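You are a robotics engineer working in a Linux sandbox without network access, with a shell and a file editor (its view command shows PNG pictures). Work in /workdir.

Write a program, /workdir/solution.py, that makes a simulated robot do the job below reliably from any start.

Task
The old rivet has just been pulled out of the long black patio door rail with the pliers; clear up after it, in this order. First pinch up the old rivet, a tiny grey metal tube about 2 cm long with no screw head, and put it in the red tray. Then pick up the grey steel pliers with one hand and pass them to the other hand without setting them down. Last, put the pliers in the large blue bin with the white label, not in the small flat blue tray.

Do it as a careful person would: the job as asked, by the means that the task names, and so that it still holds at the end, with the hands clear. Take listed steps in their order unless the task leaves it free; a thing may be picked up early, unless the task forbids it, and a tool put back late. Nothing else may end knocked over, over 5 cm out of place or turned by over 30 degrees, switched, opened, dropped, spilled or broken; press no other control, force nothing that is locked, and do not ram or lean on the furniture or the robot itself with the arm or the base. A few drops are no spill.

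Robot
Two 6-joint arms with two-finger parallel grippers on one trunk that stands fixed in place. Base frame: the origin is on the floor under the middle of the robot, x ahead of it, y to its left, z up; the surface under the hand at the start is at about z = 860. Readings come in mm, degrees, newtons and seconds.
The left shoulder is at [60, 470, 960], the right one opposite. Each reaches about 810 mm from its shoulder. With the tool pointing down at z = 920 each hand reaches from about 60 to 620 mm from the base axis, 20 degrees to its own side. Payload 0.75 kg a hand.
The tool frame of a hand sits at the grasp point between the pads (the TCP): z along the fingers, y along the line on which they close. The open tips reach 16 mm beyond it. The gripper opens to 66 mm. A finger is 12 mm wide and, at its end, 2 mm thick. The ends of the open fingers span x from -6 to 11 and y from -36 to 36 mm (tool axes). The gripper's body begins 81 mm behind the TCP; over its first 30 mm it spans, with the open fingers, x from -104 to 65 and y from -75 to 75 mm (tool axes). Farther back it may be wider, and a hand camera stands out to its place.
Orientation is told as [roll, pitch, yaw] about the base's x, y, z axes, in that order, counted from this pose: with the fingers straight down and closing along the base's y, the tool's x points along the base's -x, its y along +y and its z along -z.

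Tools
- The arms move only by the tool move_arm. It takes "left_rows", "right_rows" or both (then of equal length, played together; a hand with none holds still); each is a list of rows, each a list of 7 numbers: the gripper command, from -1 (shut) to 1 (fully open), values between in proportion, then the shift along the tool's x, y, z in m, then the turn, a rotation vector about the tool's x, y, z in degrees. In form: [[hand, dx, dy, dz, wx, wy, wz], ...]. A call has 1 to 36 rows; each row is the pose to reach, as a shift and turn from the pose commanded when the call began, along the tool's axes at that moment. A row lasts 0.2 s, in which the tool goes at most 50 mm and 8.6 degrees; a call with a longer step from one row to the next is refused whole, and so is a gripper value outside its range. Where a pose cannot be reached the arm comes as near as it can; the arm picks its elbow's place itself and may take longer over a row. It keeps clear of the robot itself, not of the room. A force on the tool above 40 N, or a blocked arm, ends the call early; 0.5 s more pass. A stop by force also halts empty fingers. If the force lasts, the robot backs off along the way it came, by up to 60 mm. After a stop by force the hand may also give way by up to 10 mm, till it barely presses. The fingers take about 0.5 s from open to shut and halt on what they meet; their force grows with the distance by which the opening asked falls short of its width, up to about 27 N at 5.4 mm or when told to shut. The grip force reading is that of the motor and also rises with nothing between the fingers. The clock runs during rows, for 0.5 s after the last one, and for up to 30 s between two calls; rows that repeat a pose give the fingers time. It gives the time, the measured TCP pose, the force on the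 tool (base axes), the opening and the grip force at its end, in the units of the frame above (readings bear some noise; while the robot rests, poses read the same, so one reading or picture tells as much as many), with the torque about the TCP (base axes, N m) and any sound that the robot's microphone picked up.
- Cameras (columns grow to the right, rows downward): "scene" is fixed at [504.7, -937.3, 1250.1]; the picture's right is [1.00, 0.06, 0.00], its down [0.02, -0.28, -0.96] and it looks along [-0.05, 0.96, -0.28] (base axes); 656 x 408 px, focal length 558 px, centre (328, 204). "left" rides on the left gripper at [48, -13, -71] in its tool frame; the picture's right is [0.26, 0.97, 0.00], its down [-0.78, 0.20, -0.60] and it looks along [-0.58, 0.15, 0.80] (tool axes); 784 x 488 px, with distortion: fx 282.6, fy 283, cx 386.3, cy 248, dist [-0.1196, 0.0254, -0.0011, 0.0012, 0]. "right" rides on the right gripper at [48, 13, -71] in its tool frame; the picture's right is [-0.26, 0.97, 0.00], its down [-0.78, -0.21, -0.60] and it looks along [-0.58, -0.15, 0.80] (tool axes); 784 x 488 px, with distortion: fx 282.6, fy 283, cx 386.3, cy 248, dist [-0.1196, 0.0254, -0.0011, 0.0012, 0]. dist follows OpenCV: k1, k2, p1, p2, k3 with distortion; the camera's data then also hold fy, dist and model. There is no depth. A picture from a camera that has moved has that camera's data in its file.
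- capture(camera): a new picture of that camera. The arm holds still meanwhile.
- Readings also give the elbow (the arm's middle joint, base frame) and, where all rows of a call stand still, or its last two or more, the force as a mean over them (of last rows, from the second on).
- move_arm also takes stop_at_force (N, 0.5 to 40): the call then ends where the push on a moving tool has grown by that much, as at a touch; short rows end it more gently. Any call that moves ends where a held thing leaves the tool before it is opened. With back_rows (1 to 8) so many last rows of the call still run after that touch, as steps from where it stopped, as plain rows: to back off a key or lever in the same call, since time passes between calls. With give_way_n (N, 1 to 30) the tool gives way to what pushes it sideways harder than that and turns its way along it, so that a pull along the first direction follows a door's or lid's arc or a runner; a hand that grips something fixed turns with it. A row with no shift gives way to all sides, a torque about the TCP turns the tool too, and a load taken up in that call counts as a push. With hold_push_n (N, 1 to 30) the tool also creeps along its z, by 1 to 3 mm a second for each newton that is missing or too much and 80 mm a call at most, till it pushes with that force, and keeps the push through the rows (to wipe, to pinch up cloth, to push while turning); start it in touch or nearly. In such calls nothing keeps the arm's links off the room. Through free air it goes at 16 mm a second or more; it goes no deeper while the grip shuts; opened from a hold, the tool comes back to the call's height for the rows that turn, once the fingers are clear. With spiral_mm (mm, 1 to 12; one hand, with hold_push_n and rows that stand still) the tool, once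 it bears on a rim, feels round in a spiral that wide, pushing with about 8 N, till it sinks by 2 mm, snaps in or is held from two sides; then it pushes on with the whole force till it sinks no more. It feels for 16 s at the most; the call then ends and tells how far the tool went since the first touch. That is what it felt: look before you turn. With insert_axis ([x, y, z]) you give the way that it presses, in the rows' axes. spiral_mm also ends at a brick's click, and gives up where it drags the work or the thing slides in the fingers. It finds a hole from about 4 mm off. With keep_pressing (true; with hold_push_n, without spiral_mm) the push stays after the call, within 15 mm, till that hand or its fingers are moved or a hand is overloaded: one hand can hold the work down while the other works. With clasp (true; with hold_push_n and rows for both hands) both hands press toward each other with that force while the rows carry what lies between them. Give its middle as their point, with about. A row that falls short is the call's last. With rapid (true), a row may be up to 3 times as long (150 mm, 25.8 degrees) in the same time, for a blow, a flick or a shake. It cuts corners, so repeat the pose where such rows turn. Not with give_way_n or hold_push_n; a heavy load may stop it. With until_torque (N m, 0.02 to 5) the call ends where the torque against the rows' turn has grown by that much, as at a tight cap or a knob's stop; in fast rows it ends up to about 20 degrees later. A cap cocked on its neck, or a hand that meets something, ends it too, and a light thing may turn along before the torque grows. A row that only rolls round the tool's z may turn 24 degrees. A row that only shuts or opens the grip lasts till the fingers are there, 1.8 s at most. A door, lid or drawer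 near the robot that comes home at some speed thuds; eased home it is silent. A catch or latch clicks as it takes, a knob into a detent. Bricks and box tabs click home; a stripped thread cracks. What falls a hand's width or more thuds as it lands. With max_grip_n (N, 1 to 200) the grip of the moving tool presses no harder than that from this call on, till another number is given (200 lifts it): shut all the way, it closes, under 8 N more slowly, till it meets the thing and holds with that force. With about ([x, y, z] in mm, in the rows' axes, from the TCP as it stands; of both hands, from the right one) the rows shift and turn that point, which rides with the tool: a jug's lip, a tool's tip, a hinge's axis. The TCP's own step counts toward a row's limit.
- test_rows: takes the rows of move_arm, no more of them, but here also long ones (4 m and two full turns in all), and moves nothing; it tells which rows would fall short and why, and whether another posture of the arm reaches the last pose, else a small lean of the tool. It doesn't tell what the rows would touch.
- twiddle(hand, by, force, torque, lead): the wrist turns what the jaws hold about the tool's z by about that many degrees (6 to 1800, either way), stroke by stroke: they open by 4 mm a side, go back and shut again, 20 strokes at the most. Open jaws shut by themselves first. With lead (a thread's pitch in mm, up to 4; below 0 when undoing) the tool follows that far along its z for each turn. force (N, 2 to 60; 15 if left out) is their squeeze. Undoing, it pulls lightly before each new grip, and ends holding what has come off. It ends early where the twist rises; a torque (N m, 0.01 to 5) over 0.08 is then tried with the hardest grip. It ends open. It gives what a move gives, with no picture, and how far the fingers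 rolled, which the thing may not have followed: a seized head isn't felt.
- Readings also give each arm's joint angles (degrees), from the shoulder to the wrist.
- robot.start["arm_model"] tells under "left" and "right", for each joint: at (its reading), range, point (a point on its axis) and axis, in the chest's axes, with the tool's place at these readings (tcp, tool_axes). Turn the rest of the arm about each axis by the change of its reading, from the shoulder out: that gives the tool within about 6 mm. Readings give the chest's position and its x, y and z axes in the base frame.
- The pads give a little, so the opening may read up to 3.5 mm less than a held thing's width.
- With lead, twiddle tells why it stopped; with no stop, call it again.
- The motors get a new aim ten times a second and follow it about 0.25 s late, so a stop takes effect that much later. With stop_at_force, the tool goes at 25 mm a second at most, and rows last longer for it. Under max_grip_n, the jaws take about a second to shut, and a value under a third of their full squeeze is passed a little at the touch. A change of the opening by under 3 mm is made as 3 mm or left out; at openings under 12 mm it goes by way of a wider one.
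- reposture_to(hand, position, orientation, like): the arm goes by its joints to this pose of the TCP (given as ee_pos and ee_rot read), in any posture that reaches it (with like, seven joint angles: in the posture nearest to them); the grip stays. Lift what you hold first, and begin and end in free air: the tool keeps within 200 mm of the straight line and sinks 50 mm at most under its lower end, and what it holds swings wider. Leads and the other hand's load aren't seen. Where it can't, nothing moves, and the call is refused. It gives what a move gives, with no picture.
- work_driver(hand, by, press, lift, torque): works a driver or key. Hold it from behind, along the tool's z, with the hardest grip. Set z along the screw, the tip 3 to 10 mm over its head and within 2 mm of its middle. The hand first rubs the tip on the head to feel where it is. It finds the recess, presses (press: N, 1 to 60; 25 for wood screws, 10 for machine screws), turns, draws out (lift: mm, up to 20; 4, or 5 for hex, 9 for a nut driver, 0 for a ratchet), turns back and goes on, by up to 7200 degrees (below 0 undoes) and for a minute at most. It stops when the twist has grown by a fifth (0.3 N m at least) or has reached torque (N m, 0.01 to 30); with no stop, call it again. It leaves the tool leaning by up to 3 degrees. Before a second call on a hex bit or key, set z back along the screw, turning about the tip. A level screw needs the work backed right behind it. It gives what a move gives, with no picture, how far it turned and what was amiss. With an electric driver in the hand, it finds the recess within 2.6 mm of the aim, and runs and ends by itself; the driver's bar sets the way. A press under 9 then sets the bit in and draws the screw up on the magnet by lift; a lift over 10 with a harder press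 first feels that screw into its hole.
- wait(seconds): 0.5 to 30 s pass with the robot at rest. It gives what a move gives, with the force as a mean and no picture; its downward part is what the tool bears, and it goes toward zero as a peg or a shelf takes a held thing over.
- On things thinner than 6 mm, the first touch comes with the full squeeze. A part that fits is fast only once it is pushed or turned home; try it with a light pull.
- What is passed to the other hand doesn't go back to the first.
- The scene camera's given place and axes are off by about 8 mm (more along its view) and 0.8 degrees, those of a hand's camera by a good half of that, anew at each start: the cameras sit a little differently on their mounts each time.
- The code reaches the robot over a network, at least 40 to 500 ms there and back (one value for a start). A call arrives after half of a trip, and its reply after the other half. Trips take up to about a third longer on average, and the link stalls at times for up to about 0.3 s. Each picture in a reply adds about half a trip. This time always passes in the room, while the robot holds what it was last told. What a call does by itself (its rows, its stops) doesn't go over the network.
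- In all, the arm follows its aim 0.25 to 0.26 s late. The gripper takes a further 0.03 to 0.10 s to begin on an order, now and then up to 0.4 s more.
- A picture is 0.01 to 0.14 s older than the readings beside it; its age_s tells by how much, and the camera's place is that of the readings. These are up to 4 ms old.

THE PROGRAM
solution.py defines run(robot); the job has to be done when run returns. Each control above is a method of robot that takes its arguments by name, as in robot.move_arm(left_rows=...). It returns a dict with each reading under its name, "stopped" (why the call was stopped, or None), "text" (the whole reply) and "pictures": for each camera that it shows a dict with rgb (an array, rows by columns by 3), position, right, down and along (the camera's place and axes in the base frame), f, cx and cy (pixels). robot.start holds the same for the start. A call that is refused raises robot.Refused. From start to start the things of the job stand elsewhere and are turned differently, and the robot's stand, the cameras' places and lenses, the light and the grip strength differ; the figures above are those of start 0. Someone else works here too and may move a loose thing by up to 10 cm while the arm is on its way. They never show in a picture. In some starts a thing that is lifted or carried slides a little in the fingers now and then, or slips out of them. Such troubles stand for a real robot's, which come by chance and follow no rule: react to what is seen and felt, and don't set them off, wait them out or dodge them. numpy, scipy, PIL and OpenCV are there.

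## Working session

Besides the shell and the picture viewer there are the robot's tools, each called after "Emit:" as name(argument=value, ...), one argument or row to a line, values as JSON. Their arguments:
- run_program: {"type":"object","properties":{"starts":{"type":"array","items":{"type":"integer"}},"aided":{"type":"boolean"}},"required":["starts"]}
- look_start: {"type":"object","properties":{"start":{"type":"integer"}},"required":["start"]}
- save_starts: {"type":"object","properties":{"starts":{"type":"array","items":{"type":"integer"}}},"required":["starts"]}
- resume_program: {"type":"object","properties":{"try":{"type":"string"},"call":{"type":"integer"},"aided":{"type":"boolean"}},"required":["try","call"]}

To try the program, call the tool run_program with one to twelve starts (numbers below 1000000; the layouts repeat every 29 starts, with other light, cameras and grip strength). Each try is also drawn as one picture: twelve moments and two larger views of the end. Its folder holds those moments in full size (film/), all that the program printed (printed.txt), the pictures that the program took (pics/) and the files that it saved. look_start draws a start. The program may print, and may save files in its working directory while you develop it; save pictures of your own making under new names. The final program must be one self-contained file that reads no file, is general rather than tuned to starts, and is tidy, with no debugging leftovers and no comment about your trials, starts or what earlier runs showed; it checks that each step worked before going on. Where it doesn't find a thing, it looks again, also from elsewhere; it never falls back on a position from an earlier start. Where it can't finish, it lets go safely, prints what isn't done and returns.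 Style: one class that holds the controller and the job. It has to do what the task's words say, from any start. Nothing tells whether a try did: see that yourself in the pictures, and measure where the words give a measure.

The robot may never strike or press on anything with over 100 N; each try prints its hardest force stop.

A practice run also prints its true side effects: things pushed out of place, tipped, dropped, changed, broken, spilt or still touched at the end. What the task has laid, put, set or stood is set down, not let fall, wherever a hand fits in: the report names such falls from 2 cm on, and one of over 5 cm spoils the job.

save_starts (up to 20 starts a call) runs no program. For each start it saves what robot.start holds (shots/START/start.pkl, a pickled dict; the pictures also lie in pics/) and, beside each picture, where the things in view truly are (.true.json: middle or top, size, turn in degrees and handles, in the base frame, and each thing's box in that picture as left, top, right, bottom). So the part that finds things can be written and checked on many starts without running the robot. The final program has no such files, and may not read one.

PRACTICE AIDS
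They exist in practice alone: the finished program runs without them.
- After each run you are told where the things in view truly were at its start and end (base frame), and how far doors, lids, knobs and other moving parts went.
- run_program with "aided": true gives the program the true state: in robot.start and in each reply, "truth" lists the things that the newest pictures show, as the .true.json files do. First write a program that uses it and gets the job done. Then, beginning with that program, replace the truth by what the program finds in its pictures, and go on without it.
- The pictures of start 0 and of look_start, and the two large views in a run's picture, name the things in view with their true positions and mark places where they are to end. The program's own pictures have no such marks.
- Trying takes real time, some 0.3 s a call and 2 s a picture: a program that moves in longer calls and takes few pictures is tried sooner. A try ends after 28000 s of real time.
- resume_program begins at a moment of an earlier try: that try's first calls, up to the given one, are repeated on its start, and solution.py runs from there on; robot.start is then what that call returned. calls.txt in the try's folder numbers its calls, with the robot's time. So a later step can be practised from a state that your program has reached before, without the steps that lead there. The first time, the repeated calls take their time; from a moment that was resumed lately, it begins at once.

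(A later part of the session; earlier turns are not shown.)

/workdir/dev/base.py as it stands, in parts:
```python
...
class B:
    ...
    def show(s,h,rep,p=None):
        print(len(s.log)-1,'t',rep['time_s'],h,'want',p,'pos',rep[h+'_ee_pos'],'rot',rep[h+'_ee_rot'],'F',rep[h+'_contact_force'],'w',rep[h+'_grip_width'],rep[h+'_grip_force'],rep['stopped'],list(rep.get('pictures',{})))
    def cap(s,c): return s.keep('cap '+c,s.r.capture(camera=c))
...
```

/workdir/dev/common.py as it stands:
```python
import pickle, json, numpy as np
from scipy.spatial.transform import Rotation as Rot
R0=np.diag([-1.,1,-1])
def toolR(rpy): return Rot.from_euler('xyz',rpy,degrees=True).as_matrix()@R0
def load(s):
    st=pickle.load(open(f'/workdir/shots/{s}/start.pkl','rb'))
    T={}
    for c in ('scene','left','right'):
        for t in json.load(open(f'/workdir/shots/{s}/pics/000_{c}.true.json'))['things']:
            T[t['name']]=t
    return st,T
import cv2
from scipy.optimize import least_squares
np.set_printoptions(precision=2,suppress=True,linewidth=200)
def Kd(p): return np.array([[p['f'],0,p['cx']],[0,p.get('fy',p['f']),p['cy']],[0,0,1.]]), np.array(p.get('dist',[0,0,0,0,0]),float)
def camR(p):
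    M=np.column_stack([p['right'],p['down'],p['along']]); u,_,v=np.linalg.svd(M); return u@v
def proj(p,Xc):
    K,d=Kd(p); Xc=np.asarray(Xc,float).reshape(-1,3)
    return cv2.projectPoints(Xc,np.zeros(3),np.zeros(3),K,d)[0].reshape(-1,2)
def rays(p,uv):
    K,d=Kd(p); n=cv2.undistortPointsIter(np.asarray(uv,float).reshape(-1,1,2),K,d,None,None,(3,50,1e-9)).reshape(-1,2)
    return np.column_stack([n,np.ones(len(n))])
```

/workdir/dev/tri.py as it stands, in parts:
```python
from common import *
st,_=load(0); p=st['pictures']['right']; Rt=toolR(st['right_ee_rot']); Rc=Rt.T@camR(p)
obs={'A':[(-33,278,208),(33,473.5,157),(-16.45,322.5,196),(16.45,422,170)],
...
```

View /workdir/dev/m.png

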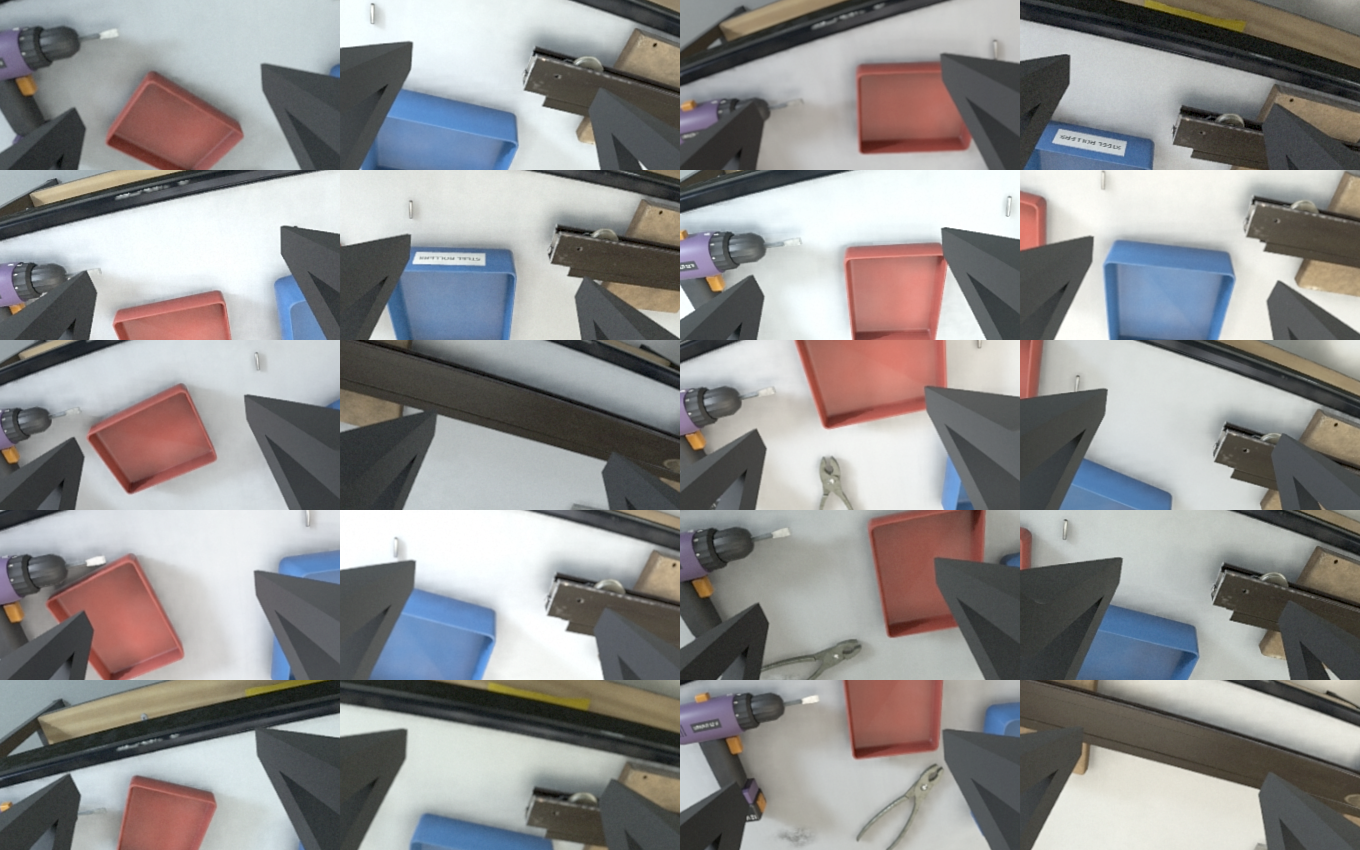

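```bash
cd /workdir/dev; cat > fing.py <<'E'
from common import *
from scipy.ndimage import map_coordinates, gaussian_filter
from scipy.sparse import lil_matrix
NOM={'right':np.array([48,12.7,-71.]),'left':np.array([48,-12.7,-71.])}
def nomR(h):
    Rs=[]
    for s in range(20):
        st,_=load(s); Rs.append(toolR(st[h+'_ee_rot']).T@camR(st['pictures'][h]))
    return Rot.from_matrix(Rs).mean().as_matrix()
RN={h:nomR(h) for h in NOM}
for h in NOM:
    print(h,np.median([toolR(load(s)[0][h+'_ee_rot']).T@(load(s)[0]['pictures'][h]['position']-load(s)[0][h+'_ee_pos']) for s in range(20)],axis=0)); print(np.round(RN[h],4).tolist())
# model: A, B, back end(z=-50), front start, front end(z=-30)
m0=np.array([10,0,16, 1,0,15, -18,7, 10,2, 22,15.])
def edges(m,w):
    A=m[0:3];B=m[3:6];C=np.r_[m[6:8],-50];D=np.r_[m[8:10],16];E=np.r_[m[10:12],-30]
    out=[]
    for sg in(-1,1):
        for P,Q,ts in((A,B,np.linspace(.2,.8,5)),(B,C,np.linspace(.03,.9,20)),(E,D,np.linspace(.15,.96,16))):
            X=P+ts[:,None]*(Q-P); X2=X+0.01*(Q-P)
            f=lambda X:np.column_stack([X[:,0],sg*(X[:,1]+w/2),X[:,2]])
            out.append((f(X),f(X2),np.full(len(ts),sg)))
    return [np.concatenate(a) for a in zip(*out)]
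def geom(m,w,h,c,p):
    X,X2,sg=edges(m,w); R=RN[h]@Rot.from_rotvec(c[3:],degrees=True).as_matrix(); t=NOM[h]+c[:3]
    u=proj(p,(X-t)@R); u2=proj(p,(X2-t)@R); d=u2-u; d/=np.linalg.norm(d,axis=1)[:,None]
    return u,np.column_stack([d[:,1],-d[:,0]])*-sg[:,None]
def samp(g,u): return map_coordinates(g,[u[...,1],u[...,0]],order=1,mode='nearest')
views=[]
L=pickle.load(open('/workdir/runs/004_start0/log.pkl','rb')); w=None
for tag,r in L:
    w=r.get('right_grip_width',w)
    if tag=='cap right' and w>10 and len(views)<6: views.append((0,'right',w,r['pictures']['right']))
k=1
for s in list(range(1,31))+[58]:
    st,_=load(s)
    for h in NOM: views.append((k,h,st[h+'_grip_width'],st['pictures'][h])); k+=1
G=[gaussian_filter(v[3]['rgb'].mean(2),0.8) for v in views]
C=np.zeros((k,6)); m=m0.copy()
def coarse(i):
    k,h,w,p=views[i]; g=np.sqrt(G[i]); best=(-1e9,None)
    for dz in (-6,-3,0,3,6):
      for dx in np.arange(-10,10.1,1):
        for dy in np.arange(-9,9.1,1):
            u,n=geom(m,w,h,np.r_[dx,dy,dz,0,0,0],p); sc=np.clip(samp(g,u+4*n)-samp(g,u-4*n),-2,4).sum()
            if sc>best[0]: best=(sc,(dx,dy,dz))
    return best[1]
def find(i,r):
    k,h,w,p=views[i]; u,n=geom(m,w,h,C[k],p); t=np.arange(-r,r+.01,.25); q=u[:,None]+t[None,:,None]*n[:,None]
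    gr=samp(G[i],q+.7*n[:,None])-samp(G[i],q-.7*n[:,None]); j=gr.argmax(1); ok=(gr.max(1)>10)&(j>0)&(j<len(t)-1)&(u[:,1]<480)&(u[:,0]>5)&(u[:,0]<778)
    return q[np.arange(len(u)),j],ok
def solve(idx,r,free=True):
    global m
    obs=[find(i,r) for i in idx]; ks=sorted({views[i][0] for i in idx})
    def res(x):
        mm=x[:12] if free else m; out=[]
        for i,(q,ok) in zip(idx,obs):
            k,h,w,p=views[i]; j=ks.index(k); u,n=geom(mm,w,h,x[12+6*j:18+6*j],p); out.append(((q-u)*n).sum(1)*ok)
        return np.r_[np.concatenate(out)/0.4,(x[12:].reshape(-1,6)/[3,3,3,.4,.4,.4]).ravel(),(x[:12]-m0)/30]
    S=lil_matrix((82*len(idx)+6*len(ks)+12,12+6*len(ks)))
    for a,i in enumerate(idx): j=ks.index(views[i][0]); S[82*a:82*a+82,:12]=1; S[82*a:82*a+82,12+6*j:18+6*j]=1
    for a in range(6*len(ks)): S[82*len(idx)+a,12+a]=1
    for a in range(12): S[82*len(idx)+6*len(ks)+a,a]=1
    s=least_squares(res,np.r_[m,C[ks].ravel()],loss='soft_l1',jac_sparsity=S,max_nfev=40)
    if free: m=s.x[:12]
    C[ks]=s.x[12:].reshape(-1,6); print(r,m,np.median(np.abs(s.fun[:82*len(idx)]))*.4)
C[0,:3]=coarse(0); print(C[0])
for r in (14,10,6,3,3): solve(list(range(6)),r)
for i in range(6,len(views)): C[views[i][0],:3]=coarse(i)
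solve(list(range(len(views))),8,False)
for r in (5,3,2): solve(list(range(len(views))),r)
print(C.mean(0),C.std(0),np.abs(C).max(0)); print(C[:8])
pickle.dump((m,C),open('fing.pkl','wb'))
E
time python3 fing.py
```

```text
right [ 47.97  12.28 -70.84]
[[-0.2563, -0.7758, -0.5766], [0.9666, -0.2055, -0.1531], [0.0002, -0.5966, 0.8026]]
left [ 48.21 -13.26 -71.05]
[[0.2558, -0.7759, -0.5767], [0.9667, 0.2054, 0.1525], [0.0001, -0.5965, 0.8026]]
[-1.  2. -3.  0.  0.  0.]
14 [ 10.14  -0.06  12.92   3.04  -0.08  12.93 -20.35   6.46  12.13   0.85  21.37  20.66] 0.10193905201551497
10 [ 10.14  -0.26  12.62   3.07  -0.08  13.08 -20.26   6.45  12.25   0.77  21.43  20.88] 0.10418154018919723
6 [ 10.14  -0.2   13.02   3.73  -0.06  13.43 -19.62   6.48  13.     1.05  22.23  20.97] 0.07014680595281023
3 [ 10.15  -0.1   13.16   3.73  -0.03  13.41 -19.64   6.51  13.04   0.92  22.18  21.05] 0.06439172210159125
3 [ 10.15  -0.12  13.16   3.72  -0.03  13.4  -19.62   6.5   13.03   0.96  22.2   21.01] 0.027903998034652468
8 [ 10.15  -0.12  13.16   3.72  -0.03  13.4  -19.62   6.5   13.03   0.96  22.2   21.01] 0.0943198699826497
5 [ 11.12   0.05  16.44  -2.14  -0.05  16.29 -26.52   6.79   7.59   2.38  17.01  22.03] 0.06560277673307979
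3 [ 11.22   0.16  16.81  -2.16  -0.04  16.54 -26.45   6.73   7.69   2.27  16.9   22.42] 0.059111994255691025
2 [ 11.2    0.14  16.77  -2.15  -0.05  16.4  -26.44   6.73   7.72   2.18  16.91  22.33] 0.033427599843795654
[-0.06  0.42 -0.01 -0.01 -0.04  0.11] [3.36 3.35 4.67 0.29 0.49 0.41] [ 8.5   8.8  11.09  0.87  2.05  1.59]
[[-5.92  1.62  2.92 -0.02  0.17  0.15]
 [ 3.    0.98  1.93  0.24 -0.37 -0.4 ]
 [-2.3   0.83 -1.09 -0.19  0.13  0.2 ]
 [-1.96  5.11  4.58  0.41  0.33 -0.2 ]
 [ 3.13  1.6   4.49  0.05  0.52 -0.13]
 [-2.84 -4.68 -2.21 -0.02 -0.14  0.15]
 [-7.28  6.44  2.14  0.08 -0.52  0.18]
 [ 1.26 -5.63  3.47  0.08  0.03 -0.65]]
real	1m20.526s
user	1m19.498s
sys	0m0.560s
```

```bash
cd /workdir/dev; cat > bulge.py <<'E'
from common import *
m,C=pickle.load(open('fing.pkl','rb'))
st,_=load(0); p=st['pictures']['right']
RN=np.array([[-0.2563, -0.7758, -0.5766], [0.9666, -0.2055, -0.1531], [0.0002, -0.5966, 0.8026]])
c=np.array([48,12.7,-71])+C[0,:3]; R=RN@Rot.from_rotvec(C[0,3:],degrees=True).as_matrix()
def onplane(pts,w):
    d=rays(p,np.array(pts)-.5)@R.T
    # -y = w/2+(16.4-z)*.101
    n=np.array([0,-1,.101]); k=w/2+16.4*.101
    X=c+d*((k-n@c)/(d@n))[:,None]; X[:,1]=-X[:,1]-w/2; return X
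P=[(645,808),(530,905),(450,985),(410,1013),(340,1020),(270,1035),(210,1075),(178,1140),(173,1190),(185,1245),(217,1285),(140,1391),(665,858),(640,1080),(610,1350),(603,1385)]
print(onplane([(a/2,(b-696)/2+140) for a,b in P],32.9))
# colours of tray, bin, pliers, table in hand pictures
for s in range(0,29,2):
    st,T=load(s); out=[]
    for h in ('right','left','scene'):
        im=st['pictures'][h]['rgb']; hsv=cv2.cvtColor(cv2.blur(im,(3,3)),cv2.COLOR_RGB2HSV).astype(int)
        r=((hsv[...,0]<10)|(hsv[...,0]>170))&(hsv[...,1]>100)&(hsv[...,2]>40); b=(abs(hsv[...,0]-108)<10)&(hsv[...,1]>100)&(hsv[...,2]>40)
        out.append((np.median(im[r],0).astype(int).tolist() if r.any() else None,np.median(im[b],0).astype(int).tolist()))
    print(s,out)
E
python3 bulge.py
```

```text
[[  7.64   0.01  16.33]
 [ 14.93   3.62 -19.41]
 [ 17.11   5.07 -33.75]
 [ 18.62   5.54 -38.42]
 [ 22.78   5.99 -42.9 ]
 [ 25.73   6.39 -46.83]
 [ 26.69   6.77 -50.65]
 [ 25.46   7.11 -54.02]
 [ 23.81   7.31 -55.95]
 [ 21.3    7.48 -57.71]
 [ 18.38   7.58 -58.65]
 [ 18.03   8.01 -62.9 ]
 [ -1.93   0.07  15.75]
 [-15.76   3.67 -19.9 ]
 [-26.16   6.73 -50.24]
 [-26.52   7.08 -53.67]]
0 [([146, 70, 58], [54, 91, 136]), ([122, 53, 41], [40, 67, 103]), ([125, 64, 59], [47, 76, 115])]
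2 [([133, 63, 55], [55, 81, 122]), ([148, 63, 52], [56, 94, 145]), ([102, 44, 39], [43, 70, 105])]
4 [([163, 82, 74], [70, 105, 156]), ([138, 67, 60], [62, 94, 136]), ([162, 78, 69], [57, 95, 148])]
6 [([135, 62, 53], [53, 84, 121]), ([101, 43, 38], [43, 72, 110]), ([121, 58, 54], [40, 71, 124])]
8 [([130, 67, 64], [44, 80, 137]), ([126, 62, 58], [48, 83, 135]), ([120, 63, 58], [45, 74, 115])]
10 [([147, 71, 63], [63, 98, 149]), ([157, 70, 62], [69, 111, 169]), ([128, 57, 51], [59, 93, 140])]
12 [([191, 98, 86], [72, 115, 173]), ([158, 70, 58], [71, 112, 163]), ([116, 51, 44], [57, 86, 127])]
14 [([139, 64, 55], [60, 88, 124]), ([136, 60, 51], [57, 89, 134]), ([106, 45, 38], [40, 66, 97])]
16 [([121, 63, 54], [42, 66, 104]), ([107, 49, 44], [44, 73, 111]), ([93, 36, 29], [39, 58, 82])]
18 [([137, 64, 53], [51, 82, 120]), ([129, 55, 45], [54, 83, 119]), ([143, 72, 62], [50, 83, 130])]
20 [([159, 79, 67], [60, 97, 155]), ([132, 59, 50], [50, 87, 133]), ([166, 72, 64], [63, 108, 172])]
22 [([106, 52, 44], [39, 65, 97]), ([115, 52, 43], [42, 73, 110]), ([81, 37, 32], [30, 52, 80])]
24 [([153, 81, 69], [49, 81, 127]), ([128, 56, 44], [48, 79, 114]), ([91, 38, 32], [36, 58, 83])]
26 [([139, 75, 69], [51, 88, 139]), ([125, 60, 52], [53, 90, 139]), ([145, 72, 67], [68, 109, 165])]
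28 [([168, 84, 77], [54, 98, 169]), ([172, 77, 69], [62, 105, 166]), ([104, 47, 42], [43, 66, 103])]
```

```bash
cd /workdir/dev; cat > vis.py <<'E'
from types import SimpleNamespace as Rec
import cv2
import numpy as np
from scipy.ndimage import map_coordinates
from scipy.optimize import least_squares
from scipy.spatial.transform import Rotation

TOOL_DOWN = np.diag([-1.0, 1.0, -1.0])
TIP = np.array([2.7, 0.0, 16.4])
# One finger in tool axes; y counts outward from half the opening.
FINGER_EDGES = [((7.7, 0.1, 16.6), (-2.15, 0.0, 16.4), 0.2, 0.8, 5),
                ((-2.15, 0.0, 16.4), (-26.44, 6.73, -50.0), 0.03, 0.9, 20),
                ((16.91, 22.33, -30.0), (7.72, 2.18, 16.0), 0.15, 0.96, 16)]
FINGER_PARTS = [
    np.array([(7.7, 0, 16.5), (-2.2, 0, 16.5), (7.7, 2.2, 16.5), (-2.2, 2.2, 16.5), (17, 22.5, -30), (-19, 22.5, -30),
              (18, 5.5, -38), (-26.6, 6.8, -52), (-26.6, 27, -52), (19, 26, -40)]),
    np.array([(x, y, z) for x, z in ((18, -37), (23, -42.5), (26, -46.5), (27, -51), (25.5, -55), (20, -66), (-26, -66), (-26.6, -52))
              for y in (6.5, 28)])]

def turn(v): return Rotation.from_rotvec(np.asarray(v,float), degrees=True).as_matrix()
def tool_axes(rpy): return Rotation.from_euler('xyz', rpy, degrees=True).as_matrix() @ TOOL_DOWN
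def unit(v):
    v=np.asarray(v,float); return v/np.maximum(np.linalg.norm(v,axis=-1,keepdims=True),1e-9)
def lens_of(pic):
    return Rec(f=np.array([pic['f'],pic.get('fy',pic['f'])]),c=np.array([pic['cx'],pic['cy']]),dist=np.array(pic.get('dist',np.zeros(5)),float),shape=pic['rgb'].shape[:2])
def cam_axes(pic):
    u,_,v=np.linalg.svd(np.column_stack([pic['right'],pic['down'],pic['along']])); return u@v
def to_pixels(lens,X):
    z=np.maximum(X[...,2],1e-3); x=np.clip(X[...,0]/z,-4,4); y=np.clip(X[...,1]/z,-4,4)
    k1,k2,p1,p2,k3=lens.dist; r=x*x+y*y; g=1+r*(k1+r*(k2+r*k3))
    return np.stack([x*g+2*p1*x*y+p2*(r+2*x*x),y*g+p1*(r+2*y*y)+2*p2*x*y],-1)*lens.f+lens.c
def sample(img,uv): return map_coordinates(img,[uv[...,1],uv[...,0]],order=1,mode='nearest')
def in_frame(lens,uv,m=3): return (uv[...,0]>m)&(uv[...,1]>m)&(uv[...,0]<lens.shape[1]-1-m)&(uv[...,1]<lens.shape[0]-1-m)
def finger_points(P,side,width): return np.column_stack([P[:,0],side*(P[:,1]+width/2),P[:,2]])
def hull_outline(X,step=0.03):
    X=X[X[:,2]>2]
    n=(X[:,:2]/X[:,2:]).astype(np.float32); h=n[cv2.convexHull(n,returnPoints=False).ravel()]
    out=[np.linspace(a,b,2+int(min(np.linalg.norm(b-a),6)/step)) for a,b in zip(h,np.roll(h,-1,0))]
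    out=np.concatenate(out); return np.column_stack([out,np.ones(len(out))])
def fill_hull(mask,lens,X):
    if (X[:,2]>2).sum()>=3: cv2.fillPoly(mask,[np.round(np.clip(to_pixels(lens,hull_outline(X)),-3000,3000)).astype(np.int32)],1)
def finger_mask(lens,R,t,width,grow=4):
    mask=np.zeros(lens.shape,np.uint8)
    for side in(-1,1):
        for P in FINGER_PARTS: fill_hull(mask,lens,(finger_points(P,side,width)-t)@R)
    return cv2.dilate(mask,cv2.getStructuringElement(cv2.MORPH_ELLIPSE,(2*grow+1,)*2))>0
def calibrate_mount(lens,grey,R,t,width):
    pts,ahead,sides=[],[],[]
    for side in(-1,1):
        for a,b,lo,hi,n in FINGER_EDGES:
            a,b=np.array(a),np.array(b); P=a+np.linspace(lo,hi,n)[:,None]*(b-a)
            pts.append(finger_points(P,side,width)); ahead.append(finger_points(P+.01*(b-a),side,width)); sides+= [side]*n
    pts,ahead,sides=np.concatenate(pts),np.concatenate(ahead),np.array(sides)
    def outline(shift,axes):
        uv=to_pixels(lens,(pts-t-shift)@axes); d=unit(to_pixels(lens,(ahead-t-shift)@axes)-uv)
        return uv,np.stack([-d[...,1],d[...,0]],-1)*sides[:,None]
    grey=cv2.GaussianBlur(grey,(0,0),.8); root=np.sqrt(grey)
    grid=np.stack(np.meshgrid(np.arange(-13,13.1),np.arange(-13,13.1),np.arange(-16,16.1,2)),-1).reshape(-1,1,3)
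    uv,n=outline(grid,R)
    score=np.clip(sample(root,uv+3*n)-sample(root,uv-3*n),-2,3).sum(1)
    x=np.r_[grid[score.argmax(),0],0,0,0]
    for reach in(7,4,2):
        uv,n=outline(x[:3],R@turn(x[3:])); s=np.arange(-reach,reach+.01,.25); q=uv[:,None]+s[:,None]*n[:,None]
        g=sample(grey,q+.7*n[:,None])-sample(grey,q-.7*n[:,None]); j=g.argmax(1)
        ok=(g.max(1)>6)&(j>0)&(j<len(s)-1)&in_frame(lens,uv,6); q=q[np.arange(len(j)),j]
        def res(x):
            uv,n=outline(x[:3],R@turn(x[3:])); return np.r_[((q-uv)*n).sum(1)*ok/.3,x/[4,4,5,.45,.45,.45]]
        fit=least_squares(res,x,loss='cauchy'); x=fit.x
    good=(ok&(np.abs(fit.fun[:len(ok)])<2)).reshape(2,-1).mean(1)
    return R@turn(x[3:]),t+x[:3],good.min(),x
def colour_masks(rgb):
    r,g,b=cv2.split(cv2.GaussianBlur(rgb.astype(np.float32),(0,0),.8))
    red=((r-g)>.21*(r+g)+2)&(np.abs(g-b)<.2*(g+b)+2)&(r>35)
    blue=((b-r)>.24*(b+r)+2)&(b>g+6)&(g>r)&(b>35)
    return red,blue
def box_points(size,rad=8,taper=0):
    out=[]
    for z,d in((size[2],0),(0,taper)):
        for k,(sx,sy) in enumerate(((1,1),(-1,1),(-1,-1),(1,-1))):
            for a in np.radians(k*90+np.array([0,45,90])):
                out.append((sx*(size[0]/2-rad-d)+rad*np.cos(a),sy*(size[1]/2-rad-d)+rad*np.sin(a),z))
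    return np.array(out)
def hull_samples(lens,X,gap=8):
    """weights on the points X (camera axes) of samples along their silhouette"""
    n=(X[:,:2]/np.maximum(X[:,2:],5)).astype(np.float32); h=cv2.convexHull(n,returnPoints=False).ravel()
    i,j,s=[],[],[]
    for a,b in zip(h,np.roll(h,-1)):
        k=int(min(np.linalg.norm(n[a]-n[b])*lens.f[0]/gap,40))
        i+=[a]*k;j+=[b]*k;s+=list((np.arange(k)+.5)/max(k,1))
    return np.array(i,int),np.array(j,int),np.array(s)[:,None]
def outline_of(lens,X,i,j,s):
    P=X[i]+s*(X[j]-X[i]); uv=to_pixels(lens,P); d=unit(to_pixels(lens,P+.01*(X[j]-X[i]))-uv)
    return uv,np.stack([d[:,1],-d[:,0]],-1)
def mask_edges(lens,soft,hidden,uv,n,reach):
    s=np.arange(-reach,reach+.01,.5); q=uv[:,None]+s[:,None]*n[:,None]; v=sample(soft,q)
    cross=(v[:,:-1]>=.5)&(v[:,1:]<.5); cost=np.where(cross,np.abs(s[:-1]+.25),1e3); k=cost.argmin(1); r=np.arange(len(k))
    q=q[r,k]+n*(.5*(v[r,k]-.5)/np.maximum(v[r,k]-v[r,k+1],1e-6)).clip(0,.5)[:,None]
    ok=(cost[r,k]<1e3)&in_frame(lens,q)&(sample(hidden,q+2*n)<.5)
    return q,ok
E
cat > err.py <<'E'
from common import *
from vis import *
import sys,time
MR={'right':np.array([[-0.2563, -0.7758, -0.5766], [0.9666, -0.2055, -0.1531], [0.0002, -0.5966, 0.8026]]),'left':np.array([[0.2558, -0.7759, -0.5767], [0.9667, 0.2054, 0.1525], [0.0001, -0.5965, 0.8026]])}
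MT={'right':np.array([48,12.7,-71.]),'left':np.array([48,-12.7,-71.])}
def mount(st,h):
    p=st['pictures'][h]; return calibrate_mount(lens_of(p),p['rgb'].mean(2).astype(np.float32),MR[h],MT[h],st[h+'_grip_width'])
def truepose(pic,pos,rpy,w,mt,T,rad=8,taper=0,draw=None):
    lens=lens_of(pic); Rt=tool_axes(rpy); pos=np.array(pos)
    hid=finger_mask(lens,mt[0],mt[1],w).astype(np.float32); red,blue=colour_masks(pic['rgb'])
    objs=[]
    for n,mk in(('red scrap tray',red),('blue roller bin',blue)):
        t=T[n]; objs.append((box_points(t['size'],rad,taper)@turn([0,0,t['yaw']]).T+[*t['centre'][:2],860],cv2.GaussianBlur(mk.astype(np.float32),(0,0),1)))
    def cam(x):
        R=turn(x[3:])@Rt; return R@mt[0],pos+x[:3]+R@mt[1]
    x=np.zeros(6)
    for reach in(40,30,20,12,6,3):
        R,t=cam(x); O=[]
        for P,soft in objs:
            X=(P-t)@R
            if (X[:,2]<20).any(): continue
            ijs=hull_samples(lens,X); uv,n=outline_of(lens,X,*ijs); O.append((P,ijs,*mask_edges(lens,soft,hid,uv,n,reach)))
        def res(x):
            R,t=cam(x); out=[]
            for P,ijs,q,ok in O:
                uv,n=outline_of(lens,(P-t)@R,*ijs); out.append(((q-uv)*n).sum(1)[ok]/(reach/6))
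            return np.r_[np.concatenate(out),x/[10,10,10,5,5,5]]
        f=least_squares(res,x,loss='cauchy'); x=f.x
    if draw is not None:
        im=pic['rgb'][...,::-1].copy(); R,t=cam(x); im[hid>0,1]+=40
        for P,ijs,q,ok in O:
            for u,o in zip(outline_of(lens,(P-t)@R,*ijs)[0],ok): cv2.circle(im,tuple(np.round(u).astype(int)),1,(0,255,0) if o else (0,0,255),-1)
        draw.append(im)
    return x,[int(o[3].sum()) for o in O],np.median(np.abs(f.fun[:-6]))/2,cam(x)
if __name__=='__main__':
    D=[]
    for s in range(0,14):
        st,T=load(s)
        for h in('right','left'):
            t0=time.time(); mt=mount(st,h); t1=time.time()
            r=truepose(st['pictures'][h],st[h+'_ee_pos'],st[h+'_ee_rot'],66,mt,T,draw=D)
            print(s,h,'mount',mt[3],round(mt[2],2),'| err',r[0],r[1],round(r[2],2),round(t1-t0,2))
    cv2.imwrite('m.png',np.vstack([np.hstack(D[0:2]),np.hstack(D[8:10])]))
E
python3 err.py
```

```text
0 right mount [-5.89  1.64  2.81 -0.02  0.17  0.17] 0.9 | err [-32.21  -4.02  -8.74   0.64  -2.43  -0.89] [39, 6] 0.24 0.28
0 left mount [ 8.42  1.34 -1.85  0.09  0.1   0.37] 0.59 | err [-14.37   4.84  -6.89  -0.34  -3.86   2.41] [57, 39] 0.6 0.23
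1 right mount [ 2.98  1.13  1.86  0.25 -0.45 -0.39] 0.85 | err [-15.04  23.39   7.59  -1.96  -3.3   -0.32] [37, 34] 0.19 0.21
1 left mount [-2.3   0.79 -1.12 -0.19  0.14  0.17] 0.51 | err [-12.66  -6.06 -14.23   0.22  -7.09   0.85] [18, 36] 0.25 0.21
2 right mount [-1.99  5.12  4.42  0.49  0.32 -0.19] 0.85 | err [-10.9   22.1    7.89   0.48  -0.18   0.44] [42, 13] 0.31 0.22
2 left mount [ 3.17  1.68  4.39  0.06  0.47 -0.12] 0.68 | err [-11.63   0.86  -8.23   0.17  -2.15  -1.79] [39, 53] 0.35 0.21
3 right mount [-2.86 -4.75 -2.29  0.03 -0.11  0.13] 0.85 | err [-4.46 12.42  8.01 -2.43 -0.89 -1.4 ] [43, 8] 0.2 0.2
3 left mount [-7.16  5.68  2.72 -0.05 -0.12 -0.09] 0.44 | err [ -7.8   20.07 -13.45  -2.72  -0.52  -1.77] [32, 49] 0.44 0.2
4 right mount [ 1.34 -5.63  3.46  0.03  0.05 -0.63] 0.88 | err [-18.11   7.15 -12.18  -0.96  -0.35   0.7 ] [36, 21] 0.29 0.2
4 left mount [ 7.18  1.6  -4.62  0.24  0.27 -0.19] 0.98 | err [-6.01 -1.24  0.    3.89 -4.19 -4.12] [18, 40] 0.19 0.21
5 right mount [-1.05 -0.76  5.51 -0.13 -0.54  0.25] 0.78 | err [-7.96 13.73  5.61 -1.7   1.51 -0.59] [41, 12] 0.3 0.2
5 left mount [-4.64  0.66  4.5  -0.6   0.01  0.35] 0.46 | err [-16.89  -5.4   -6.91  -1.19  -1.52  -0.88] [17, 53] 0.29 0.2
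6 right mount [-8.46 -3.1   3.51 -0.28 -0.32  0.68] 0.9 | err [-16.33  26.96  -2.57  -4.46  -3.5    0.34] [50, 21] 0.3 0.2
6 left mount [-0.12  5.7   0.99 -0.48 -0.06 -0.37] 0.49 | err [-5.85  5.84  4.25  1.8   0.92  1.32] [36, 44] 0.23 0.21
7 right mount [-3.42 -2.88  4.98  0.34 -0.03  0.67] 0.88 | err [-17.36  15.34 -15.11  -0.55  -2.05  -2.2 ] [35, 21] 0.32 0.2
7 left mount [ 1.15 -1.44 -5.55 -0.06 -0.03 -0.09] 0.78 | err [-11.81   4.15   1.02  -1.78   1.31  -1.76] [0, 41] 0.12 0.2
8 right mount [ 1.25  5.3   0.41  0.24  0.16 -0.09] 1.0 | err [-23.83   9.4  -10.24   0.22  -3.74  -1.83] [32, 0] 0.19 0.2
8 left mount [ 1.62 -1.98 -9.67 -0.3   0.26  0.14] 0.56 | err [-9.1  -0.85 -3.14  0.2  -2.28 -0.95] [18, 44] 0.17 0.23
9 right mount [ 4.26  3.18 -8.1  -0.06  0.26  0.07] 0.93 | err [-18.36  16.58   0.29  -0.26  -1.86  -2.22] [38, 17] 0.26 0.21
9 left mount [ 4.76 -8.75 -1.14  0.33  0.44  0.13] 0.78 | err [-4.93 -0.84 -1.31 -0.36 -0.37  2.7 ] [0, 28] 0.17 0.21
10 right mount [ 5.15  1.   -8.16  0.73 -0.37 -0.62] 0.83 | err [17.09 26.31 25.34  0.61  8.12 -0.14] [33, 34] 0.35 0.2
10 left mount [-1.03 -1.61  2.44 -0.16  0.44 -0.15] 0.56 | err [-11.8    7.79 -12.98  -1.84  -3.23  -3.2 ] [31, 35] 0.27 0.2
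11 right mount [-0.58  7.13 -1.42  0.29 -0.26 -0.1 ] 0.88 | err [-21.06   4.67  -0.01   1.48  -0.65   1.35] [42, 0] 0.27 0.21
11 left mount [-2.33 -1.55  4.42  0.27  0.26  0.12] 0.56 | err [-9.09 -5.8  -0.48  0.27 -1.05 -3.05] [28, 50] 0.3 0.22
12 right mount [ 2.47 -0.05 -1.19  0.02 -0.22  0.06] 0.76 | err [-20.97  23.91  -4.21  -2.36  -3.1    2.08] [40, 23] 0.3 0.24
12 left mount [-2.95 -0.72 -0.51 -0.18 -0.04 -0.22] 0.76 | err [-12.34   6.06  -0.36  -2.7    0.05  -1.01] [20, 37] 0.2 0.21
13 right mount [-0.78  0.67 -0.91 -0.01  0.23 -0.1 ] 0.95 | err [-13.54  16.97  -2.82  -3.21   0.45  -1.11] [34, 11] 0.26 0.2
13 left mount [-3.37  0.84  8.08 -0.2  -0.31  0.09] 0.61 | err [-15.23  -4.74  -1.66  -1.14  -2.72  -3.35] [11, 45] 0.24 0.21
```

View /workdir/dev/m.png

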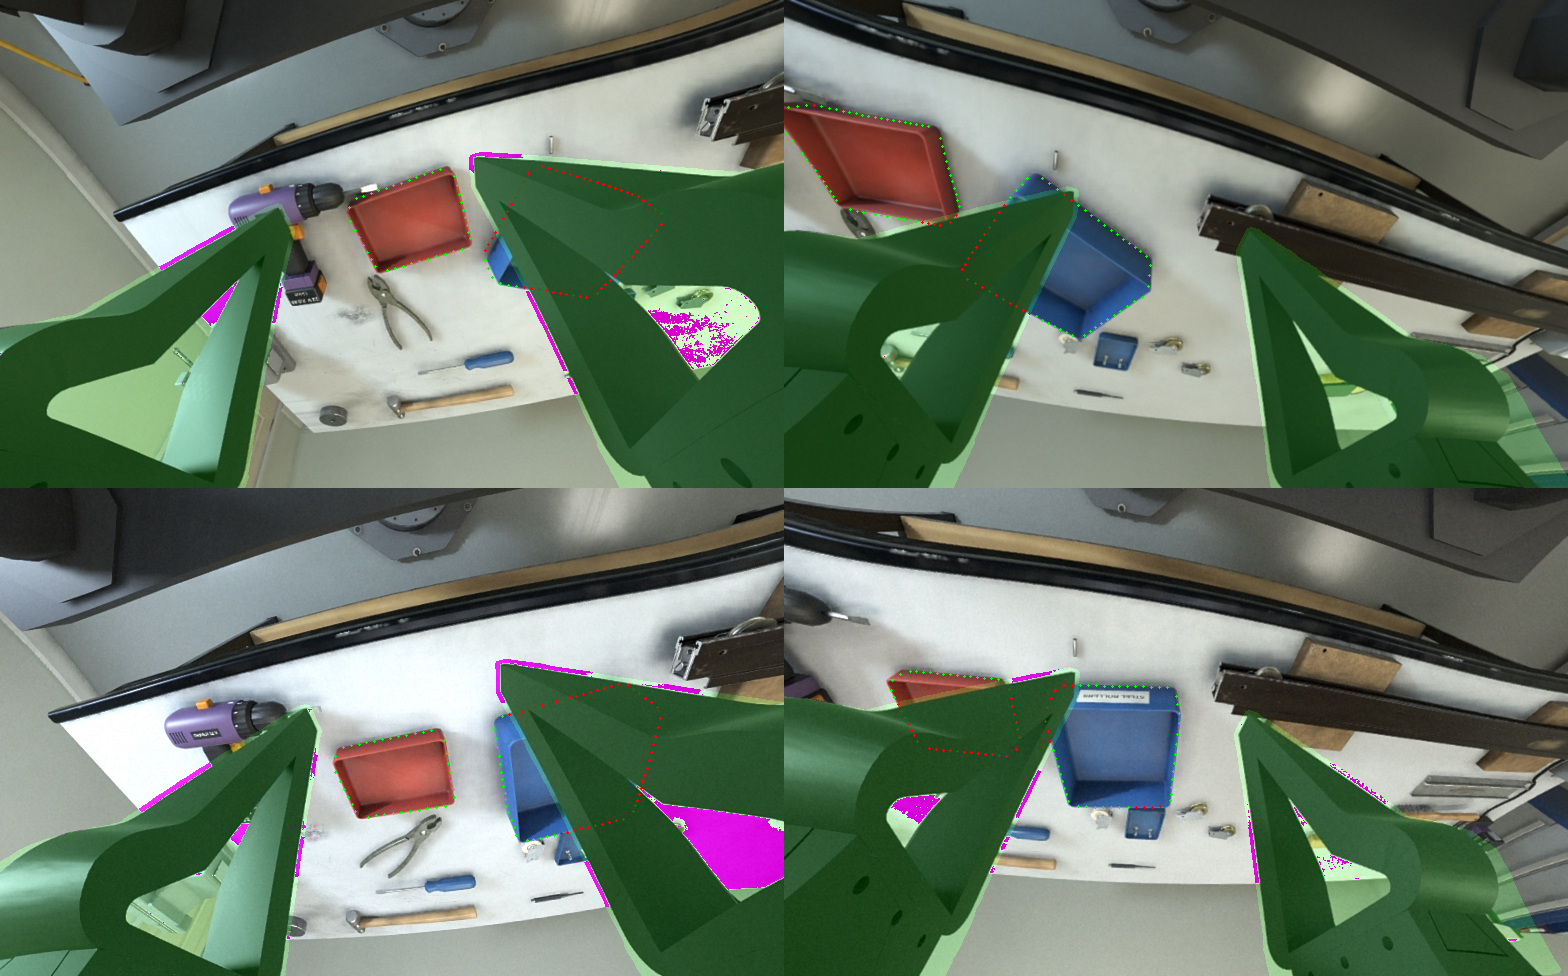

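```bash
cd /workdir/dev; python3 -c "
import cv2,numpy as np
def c(s,x0,y0,w,h,k): return cv2.resize(cv2.imread(f'../shots/{s}/pics/000_scene.png')[y0:y0+h,x0:x0+w],None,fx=k,fy=k,interpolation=cv2.INTER_CUBIC)
cv2.imwrite('m.png',np.hstack([c(17,240,235,330,140,3),c(15,190,235,160,140,3)]))
"
cat > shape.py <<'E'
from err import *
from scipy.sparse import lil_matrix
V=[]
for s in range(0,29):
    st,T=load(s)
    for h in('right','left'):
        mt=mount(st,h); p=st['pictures'][h]
        r=truepose(p,st[h+'_ee_pos'],st[h+'_ee_rot'],66,mt,T); V.append((p,r[3],finger_mask(lens_of(p),mt[0],mt[1],66).astype(np.float32),T,h,st,mt))
def sharp(rgb,q,n):
    s=np.arange(-2,2.01,.25); Q=q[:,None]+s[:,None]*n[:,None]; im=cv2.GaussianBlur(rgb.astype(np.float32),(0,0),.6)
    g=sum((sample(im[...,c],Q+.7*n[:,None])-sample(im[...,c],Q-.7*n[:,None]))**2 for c in range(3)); j=g.argmax(1)
    return Q[np.arange(len(j)),j],(j>0)&(j<len(s)-1)
O=[]
for p,(R,t),hid,T,h,st,mt in V:
    lens=lens_of(p); oo=[]
    for k,(n,mk) in enumerate(zip(('red scrap tray','blue roller bin'),colour_masks(p['rgb']))):
        tt=T[n]; X=(box_points(tt['size'])@turn([0,0,tt['yaw']]).T+[*tt['centre'][:2],860]-t)@R
        if (X[:,2]<20).any(): continue
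        ijs=hull_samples(lens,X,5); uv,nn=outline_of(lens,X,*ijs); q,ok=mask_edges(lens,cv2.GaussianBlur(mk.astype(np.float32),(0,0),1),hid,uv,nn,3)
        q,ok2=sharp(p['rgb'],q,nn); oo.append((k,tt,ijs,q,ok&ok2))
    O.append(oo)
def res(x):
    out=[]
    for v,(p,(R,t),hid,T,h,st,mt) in enumerate(V):
        c=x[11+6*v:17+6*v]; R2=turn(c[3:])@R; t2=t+c[:3]; lens=lens_of(p); r=[]
        for k,tt,ijs,q,ok in O[v]:
            g=x[5*k:5*k+5]; X=(box_points(np.array(tt['size'])+g[:3],8+g[3],g[4])@turn([0,0,tt['yaw']]).T+[*tt['centre'][:2],860]-t2)@R2
            uv,n=outline_of(lens,X,*ijs); r.append((((q-uv)*n).sum(1)[ok]-x[10])/.5)
        out.append(np.r_[np.concatenate(r),c/[30,30,30,8,8,8]])
    return out
x0=np.zeros(11+6*len(V)); r0=res(x0); S=lil_matrix((sum(map(len,r0)),len(x0))); a=0
for v,r in enumerate(r0): S[a:a+len(r),:11]=1; S[a:a+len(r),11+6*v:17+6*v]=1; a+=len(r)
f=least_squares(lambda x:np.concatenate(res(x)),x0,jac_sparsity=S,loss='soft_l1',max_nfev=30,x_scale='jac',diff_step=None)
print(f.x[:11],np.median(np.abs(f.fun))*.5)
E_={'right':[],'left':[]}
for v,(p,(R,t),hid,T,h,st,mt) in enumerate(V):
    c=f.x[11+6*v:17+6*v]; Rt=turn(c[3:])@R@mt[0].T; pos=t+c[:3]-Rt@mt[1]
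    E_[h].append(np.r_[pos-st[h+'_ee_pos'],Rot.from_matrix(Rt@toolR(st[h+'_ee_rot']).T).as_rotvec(degrees=True)])
for h in E_: e=np.array(E_[h]); print(h,np.median(e,0),e.std(0)); print(e[:8])
E
time python3 shape.py
```

```text
[-1.49 -1.69 -3.54 -0.9  -0.56 -0.73 -0.98 -3.33 -0.35  0.29  0.08] 0.14195215253913807
right [-3.05  0.3  -2.37 -0.03 -0.65  0.52] [2.95 5.13 1.79 1.84 1.95 1.77]
[[-6.51 -6.5  -2.76  1.02  1.94 -0.97]
 [-4.12  6.79 -2.42  0.08 -2.69  0.8 ]
 [-9.5   9.71 -3.19  2.03 -0.79  1.8 ]
 [-0.05  0.58 -2.31 -0.38 -0.65 -0.69]
 [-1.18 -7.45  0.07  1.35  3.36  2.07]
 [-2.98 -3.68 -0.8   0.53  1.91  1.13]
 [-3.44  3.78 -1.85  0.1  -0.92  1.74]
 [-3.79  1.   -3.56  1.34  1.07 -0.81]]
left [-1.98  0.32 -1.22 -0.27  0.15 -1.03] [3.12 4.91 2.2  1.8  2.07 2.22]
[[-1.66 -0.99 -1.4   0.47 -1.6   2.41]
 [-3.02 -8.32 -7.05  0.35 -4.97  0.98]
 [-0.38  1.81 -3.22  0.34 -0.17 -2.33]
 [ 0.52  7.54 -2.51 -0.27  1.64 -1.41]
 [ 3.61 -1.56 -1.53  3.88 -3.11 -4.08]
 [-4.16  0.02 -0.82 -1.71  0.74 -1.67]
 [ 1.43  8.19 -0.05  1.25  1.51  1.19]
 [-2.39  2.73  0.4  -1.6   2.34 -1.71]]
real	0m31.060s
user	0m29.927s
sys	0m1.120s
```

View /workdir/dev/m.png

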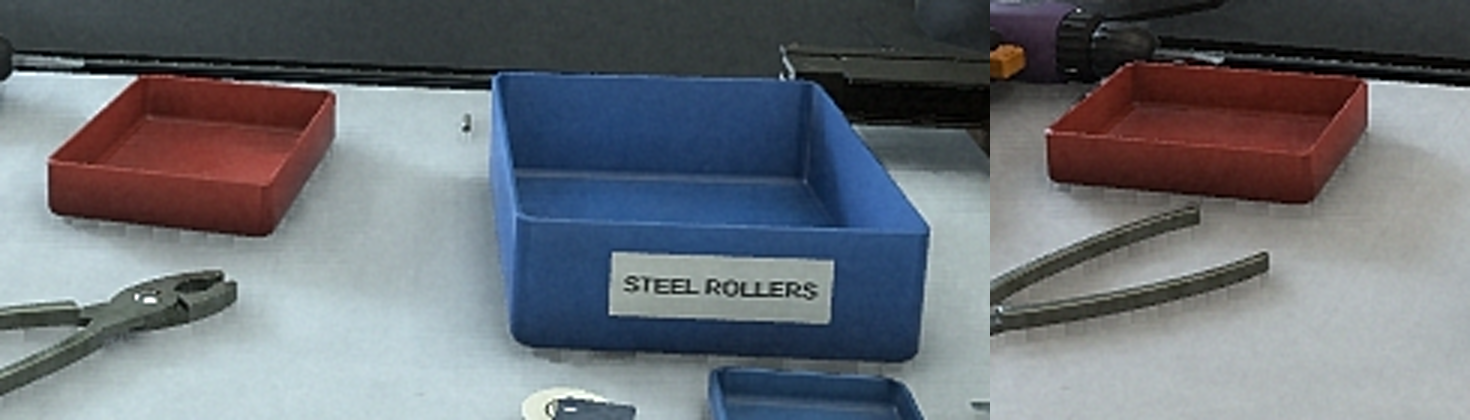

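```bash
cd /workdir/dev; head -c 700 ../runs/004_start0/calls.txt; cat > kin.py <<'E'
import numpy as np
from scipy.spatial.transform import Rotation
from types import SimpleNamespace as Rec
from vis import turn,unit,tool_axes
JOINTS=[0,1,3,4,5,6]
def arm_of(start,hand):
    m=start['arm_model'][hand]; C=np.array(start['chest axes'],float).T; o=np.array(start['chest position'],float)
    return Rec(at=np.array(m['at'])[JOINTS],range=np.array(m['range'])[JOINTS],point=np.array(m['point'])[JOINTS]@C.T+o,axis=unit(np.array(m['axis'])[JOINTS]@C.T),tcp=C@m['tcp']+o,axes=Rotation.from_matrix(C@np.array(m['tool_axes']).T).as_matrix())
def forward(arm,q):
    R,t=np.eye(3),np.zeros(3); P=[];A=[]
    for p,a,T in zip(arm.point,arm.axis,turn(arm.axis*(q-arm.at)[:,None])):
        P.append(R@p+t);A.append(R@a); t=R@(p-T@p)+t; R=R@T
    return R@arm.tcp+t,R@arm.axes,np.array(P),np.array(A)
def inverse(arm,p,R,q):
    q=np.array(q,float)
    for _ in range(40):
        p0,R0,P,A=forward(arm,q); e=np.r_[p-p0,200*Rotation.from_matrix(R@R0.T).as_rotvec()]
        if np.abs(e).max()<.01: break
        J=np.vstack([np.cross(A,p0-P).T,200*A.T]); d=np.degrees(J.T@np.linalg.solve(J@J.T+25*np.eye(6),e)); q+=d/max(1,np.abs(d).max()/20)
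    return q,np.abs(e).max()
E
cat > lag.py <<'E'
from common import *
from kin import *
L=pickle.load(open('../runs/004_start0/log.pkl','rb')); st=L[0][1]; arm=arm_of(st,'right')
for q in ([0,0,0,0,0,0],[0,0,90,0,0,0],[0,0,90,0,90,0]):
    for h in ('right','left'):
        f=forward(arm_of(st,h),np.array(q,float)); print(q,h,f[0],f[1].ravel(),f[2][[1,2,4]].ravel(),f[3].ravel())
for tag,r in L[:60:5]:
    if 'right_ee_pos' in r:
        q=np.array(r['right_joint angles'])[JOINTS]; p,R,*_=forward(arm,q); print(p-r['right_ee_pos'],Rot.from_matrix(R@toolR(r['right_ee_rot']).T).as_rotvec(degrees=True))
E
python3 lag.py
```

```text
1 2.4 s move_arm
2 2.5 s capture
3 3.7 s move_arm
4 3.8 s capture
5 5.5 s move_arm
6 5.8 s capture
7 8.2 s move_arm
8 8.3 s capture
9 9.7 s move_arm
10 9.8 s capture
11 11.2 s move_arm
12 11.3 s capture
13 12.8 s move_arm
14 12.8 s capture
15 15.5 s move_arm
16 16.4 s move_arm
17 17.4 s move_arm
18 18.4 s move_arm
19 19.4 s move_arm
20 20.4 s move_arm
21 21.4 s move_arm
22 22.4 s move_arm
23 23.3 s move_arm
24 24.3 s move_arm
25 25.3 s move_arm
26 26.3 s move_arm
27 27.2 s move_arm
28 28.2 s move_arm
29 29.2 s move_arm
30 30.2 s move_arm
31 31.2 s move_arm
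32 32.2 s move_arm
33 33.1 s move_arm
34 34.1 s move_arm
35 35.1 s move_arm
36 36.1 s move_arm
37 37.1 s move_arm
38 38.0 s move_arm
39 3[0, 0, 0, 0, 0, 0] right [ 119.52 -469.97 1759.8 ] [ 1. -0. -0.  0.  1. -0.  0.  0.  1.] [  60.1  -470.    960.1   119.62 -469.97 1260.06  119.61 -469.97 1560.09] [ 0.  0.  1.  0.  1.  0.  0.  1.  0.  0. -0.  1.  0.  1.  0.  0. -0.  1.]
[0, 0, 0, 0, 0, 0] left [ 119.44  470.   1759.89] [ 1.  0. -0. -0.  1. -0.  0.  0.  1.] [  60.1   470.    960.1   119.68  470.01 1260.08  119.58  470.02 1560.08] [ 0.  0. -1. -0.  1.  0. -0.  1.  0.  0.  0. -1. -0.  1.  0.  0.  0. -1.]
[0, 0, 90, 0, 0, 0] right [ 619.35 -470.   1260.16] [ 0.  0.  1.  0.  1. -0. -1.  0.  0.] [  60.1  -470.    960.1   119.62 -469.97 1260.06  419.64 -469.99 1260.07] [ 0.  0.  1.  0.  1.  0.  0.  1.  0.  1. -0. -0.  0.  1. -0.  1. -0. -0.]
[0, 0, 90, 0, 0, 0] left [ 619.49  470.06 1260.31] [ 0. -0.  1. -0.  1.  0. -1. -0.  0.] [  60.1   470.    960.1   119.68  470.01 1260.08  419.67  470.05 1260.17] [ 0.  0. -1. -0.  1.  0. -0.  1.  0. -1. -0. -0. -0.  1. -0. -1. -0. -0.]
[0, 0, 90, 0, 90, 0] right [ 419.74 -469.99 1060.36] [-1.  0.  0.  0.  1. -0. -0. -0. -1.] [  60.1  -470.    960.1   119.62 -469.97 1260.06  419.64 -469.99 1260.07] [ 0.  0.  1.  0.  1.  0.  0.  1.  0.  1. -0. -0.  0.  1. -0. -0. -0. -1.]
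[0, 0, 90, 0, 90, 0] left [ 419.82  470.04 1060.35] [-1. -0.  0. -0.  1. -0. -0. -0. -1.] [  60.1   470.    960.1   119.68  470.01 1260.08  419.67  470.05 1260.17] [ 0.  0. -1. -0.  1.  0. -0.  1.  0. -1. -0. -0. -0.  1. -0. -0.  0.  1.]
[ 0.04 -0.01  0.19] [ 0.05  0.02 -0.08]
[-0.25  0.41 -0.33] [-0.01  0.03  0.01]
[-0.27  0.23 -0.15] [-0.02  0.05  0.04]
[ 0.24 -0.23  0.39] [-0.05 -0.05  0.05]
[0.38 0.46 0.64] [ 0.03 -0.04  0.06]
[0.11 0.44 0.53] [-0.01 -0.04  0.01]
[-0.11  0.35 -0.27] [0.   0.05 0.02]
[ 0.07 -0.55 -0.41] [ 0.02  0.05 -0.03]
[ 0.31  0.19 -0.21] [-0.05  0.12 -0.01]
```

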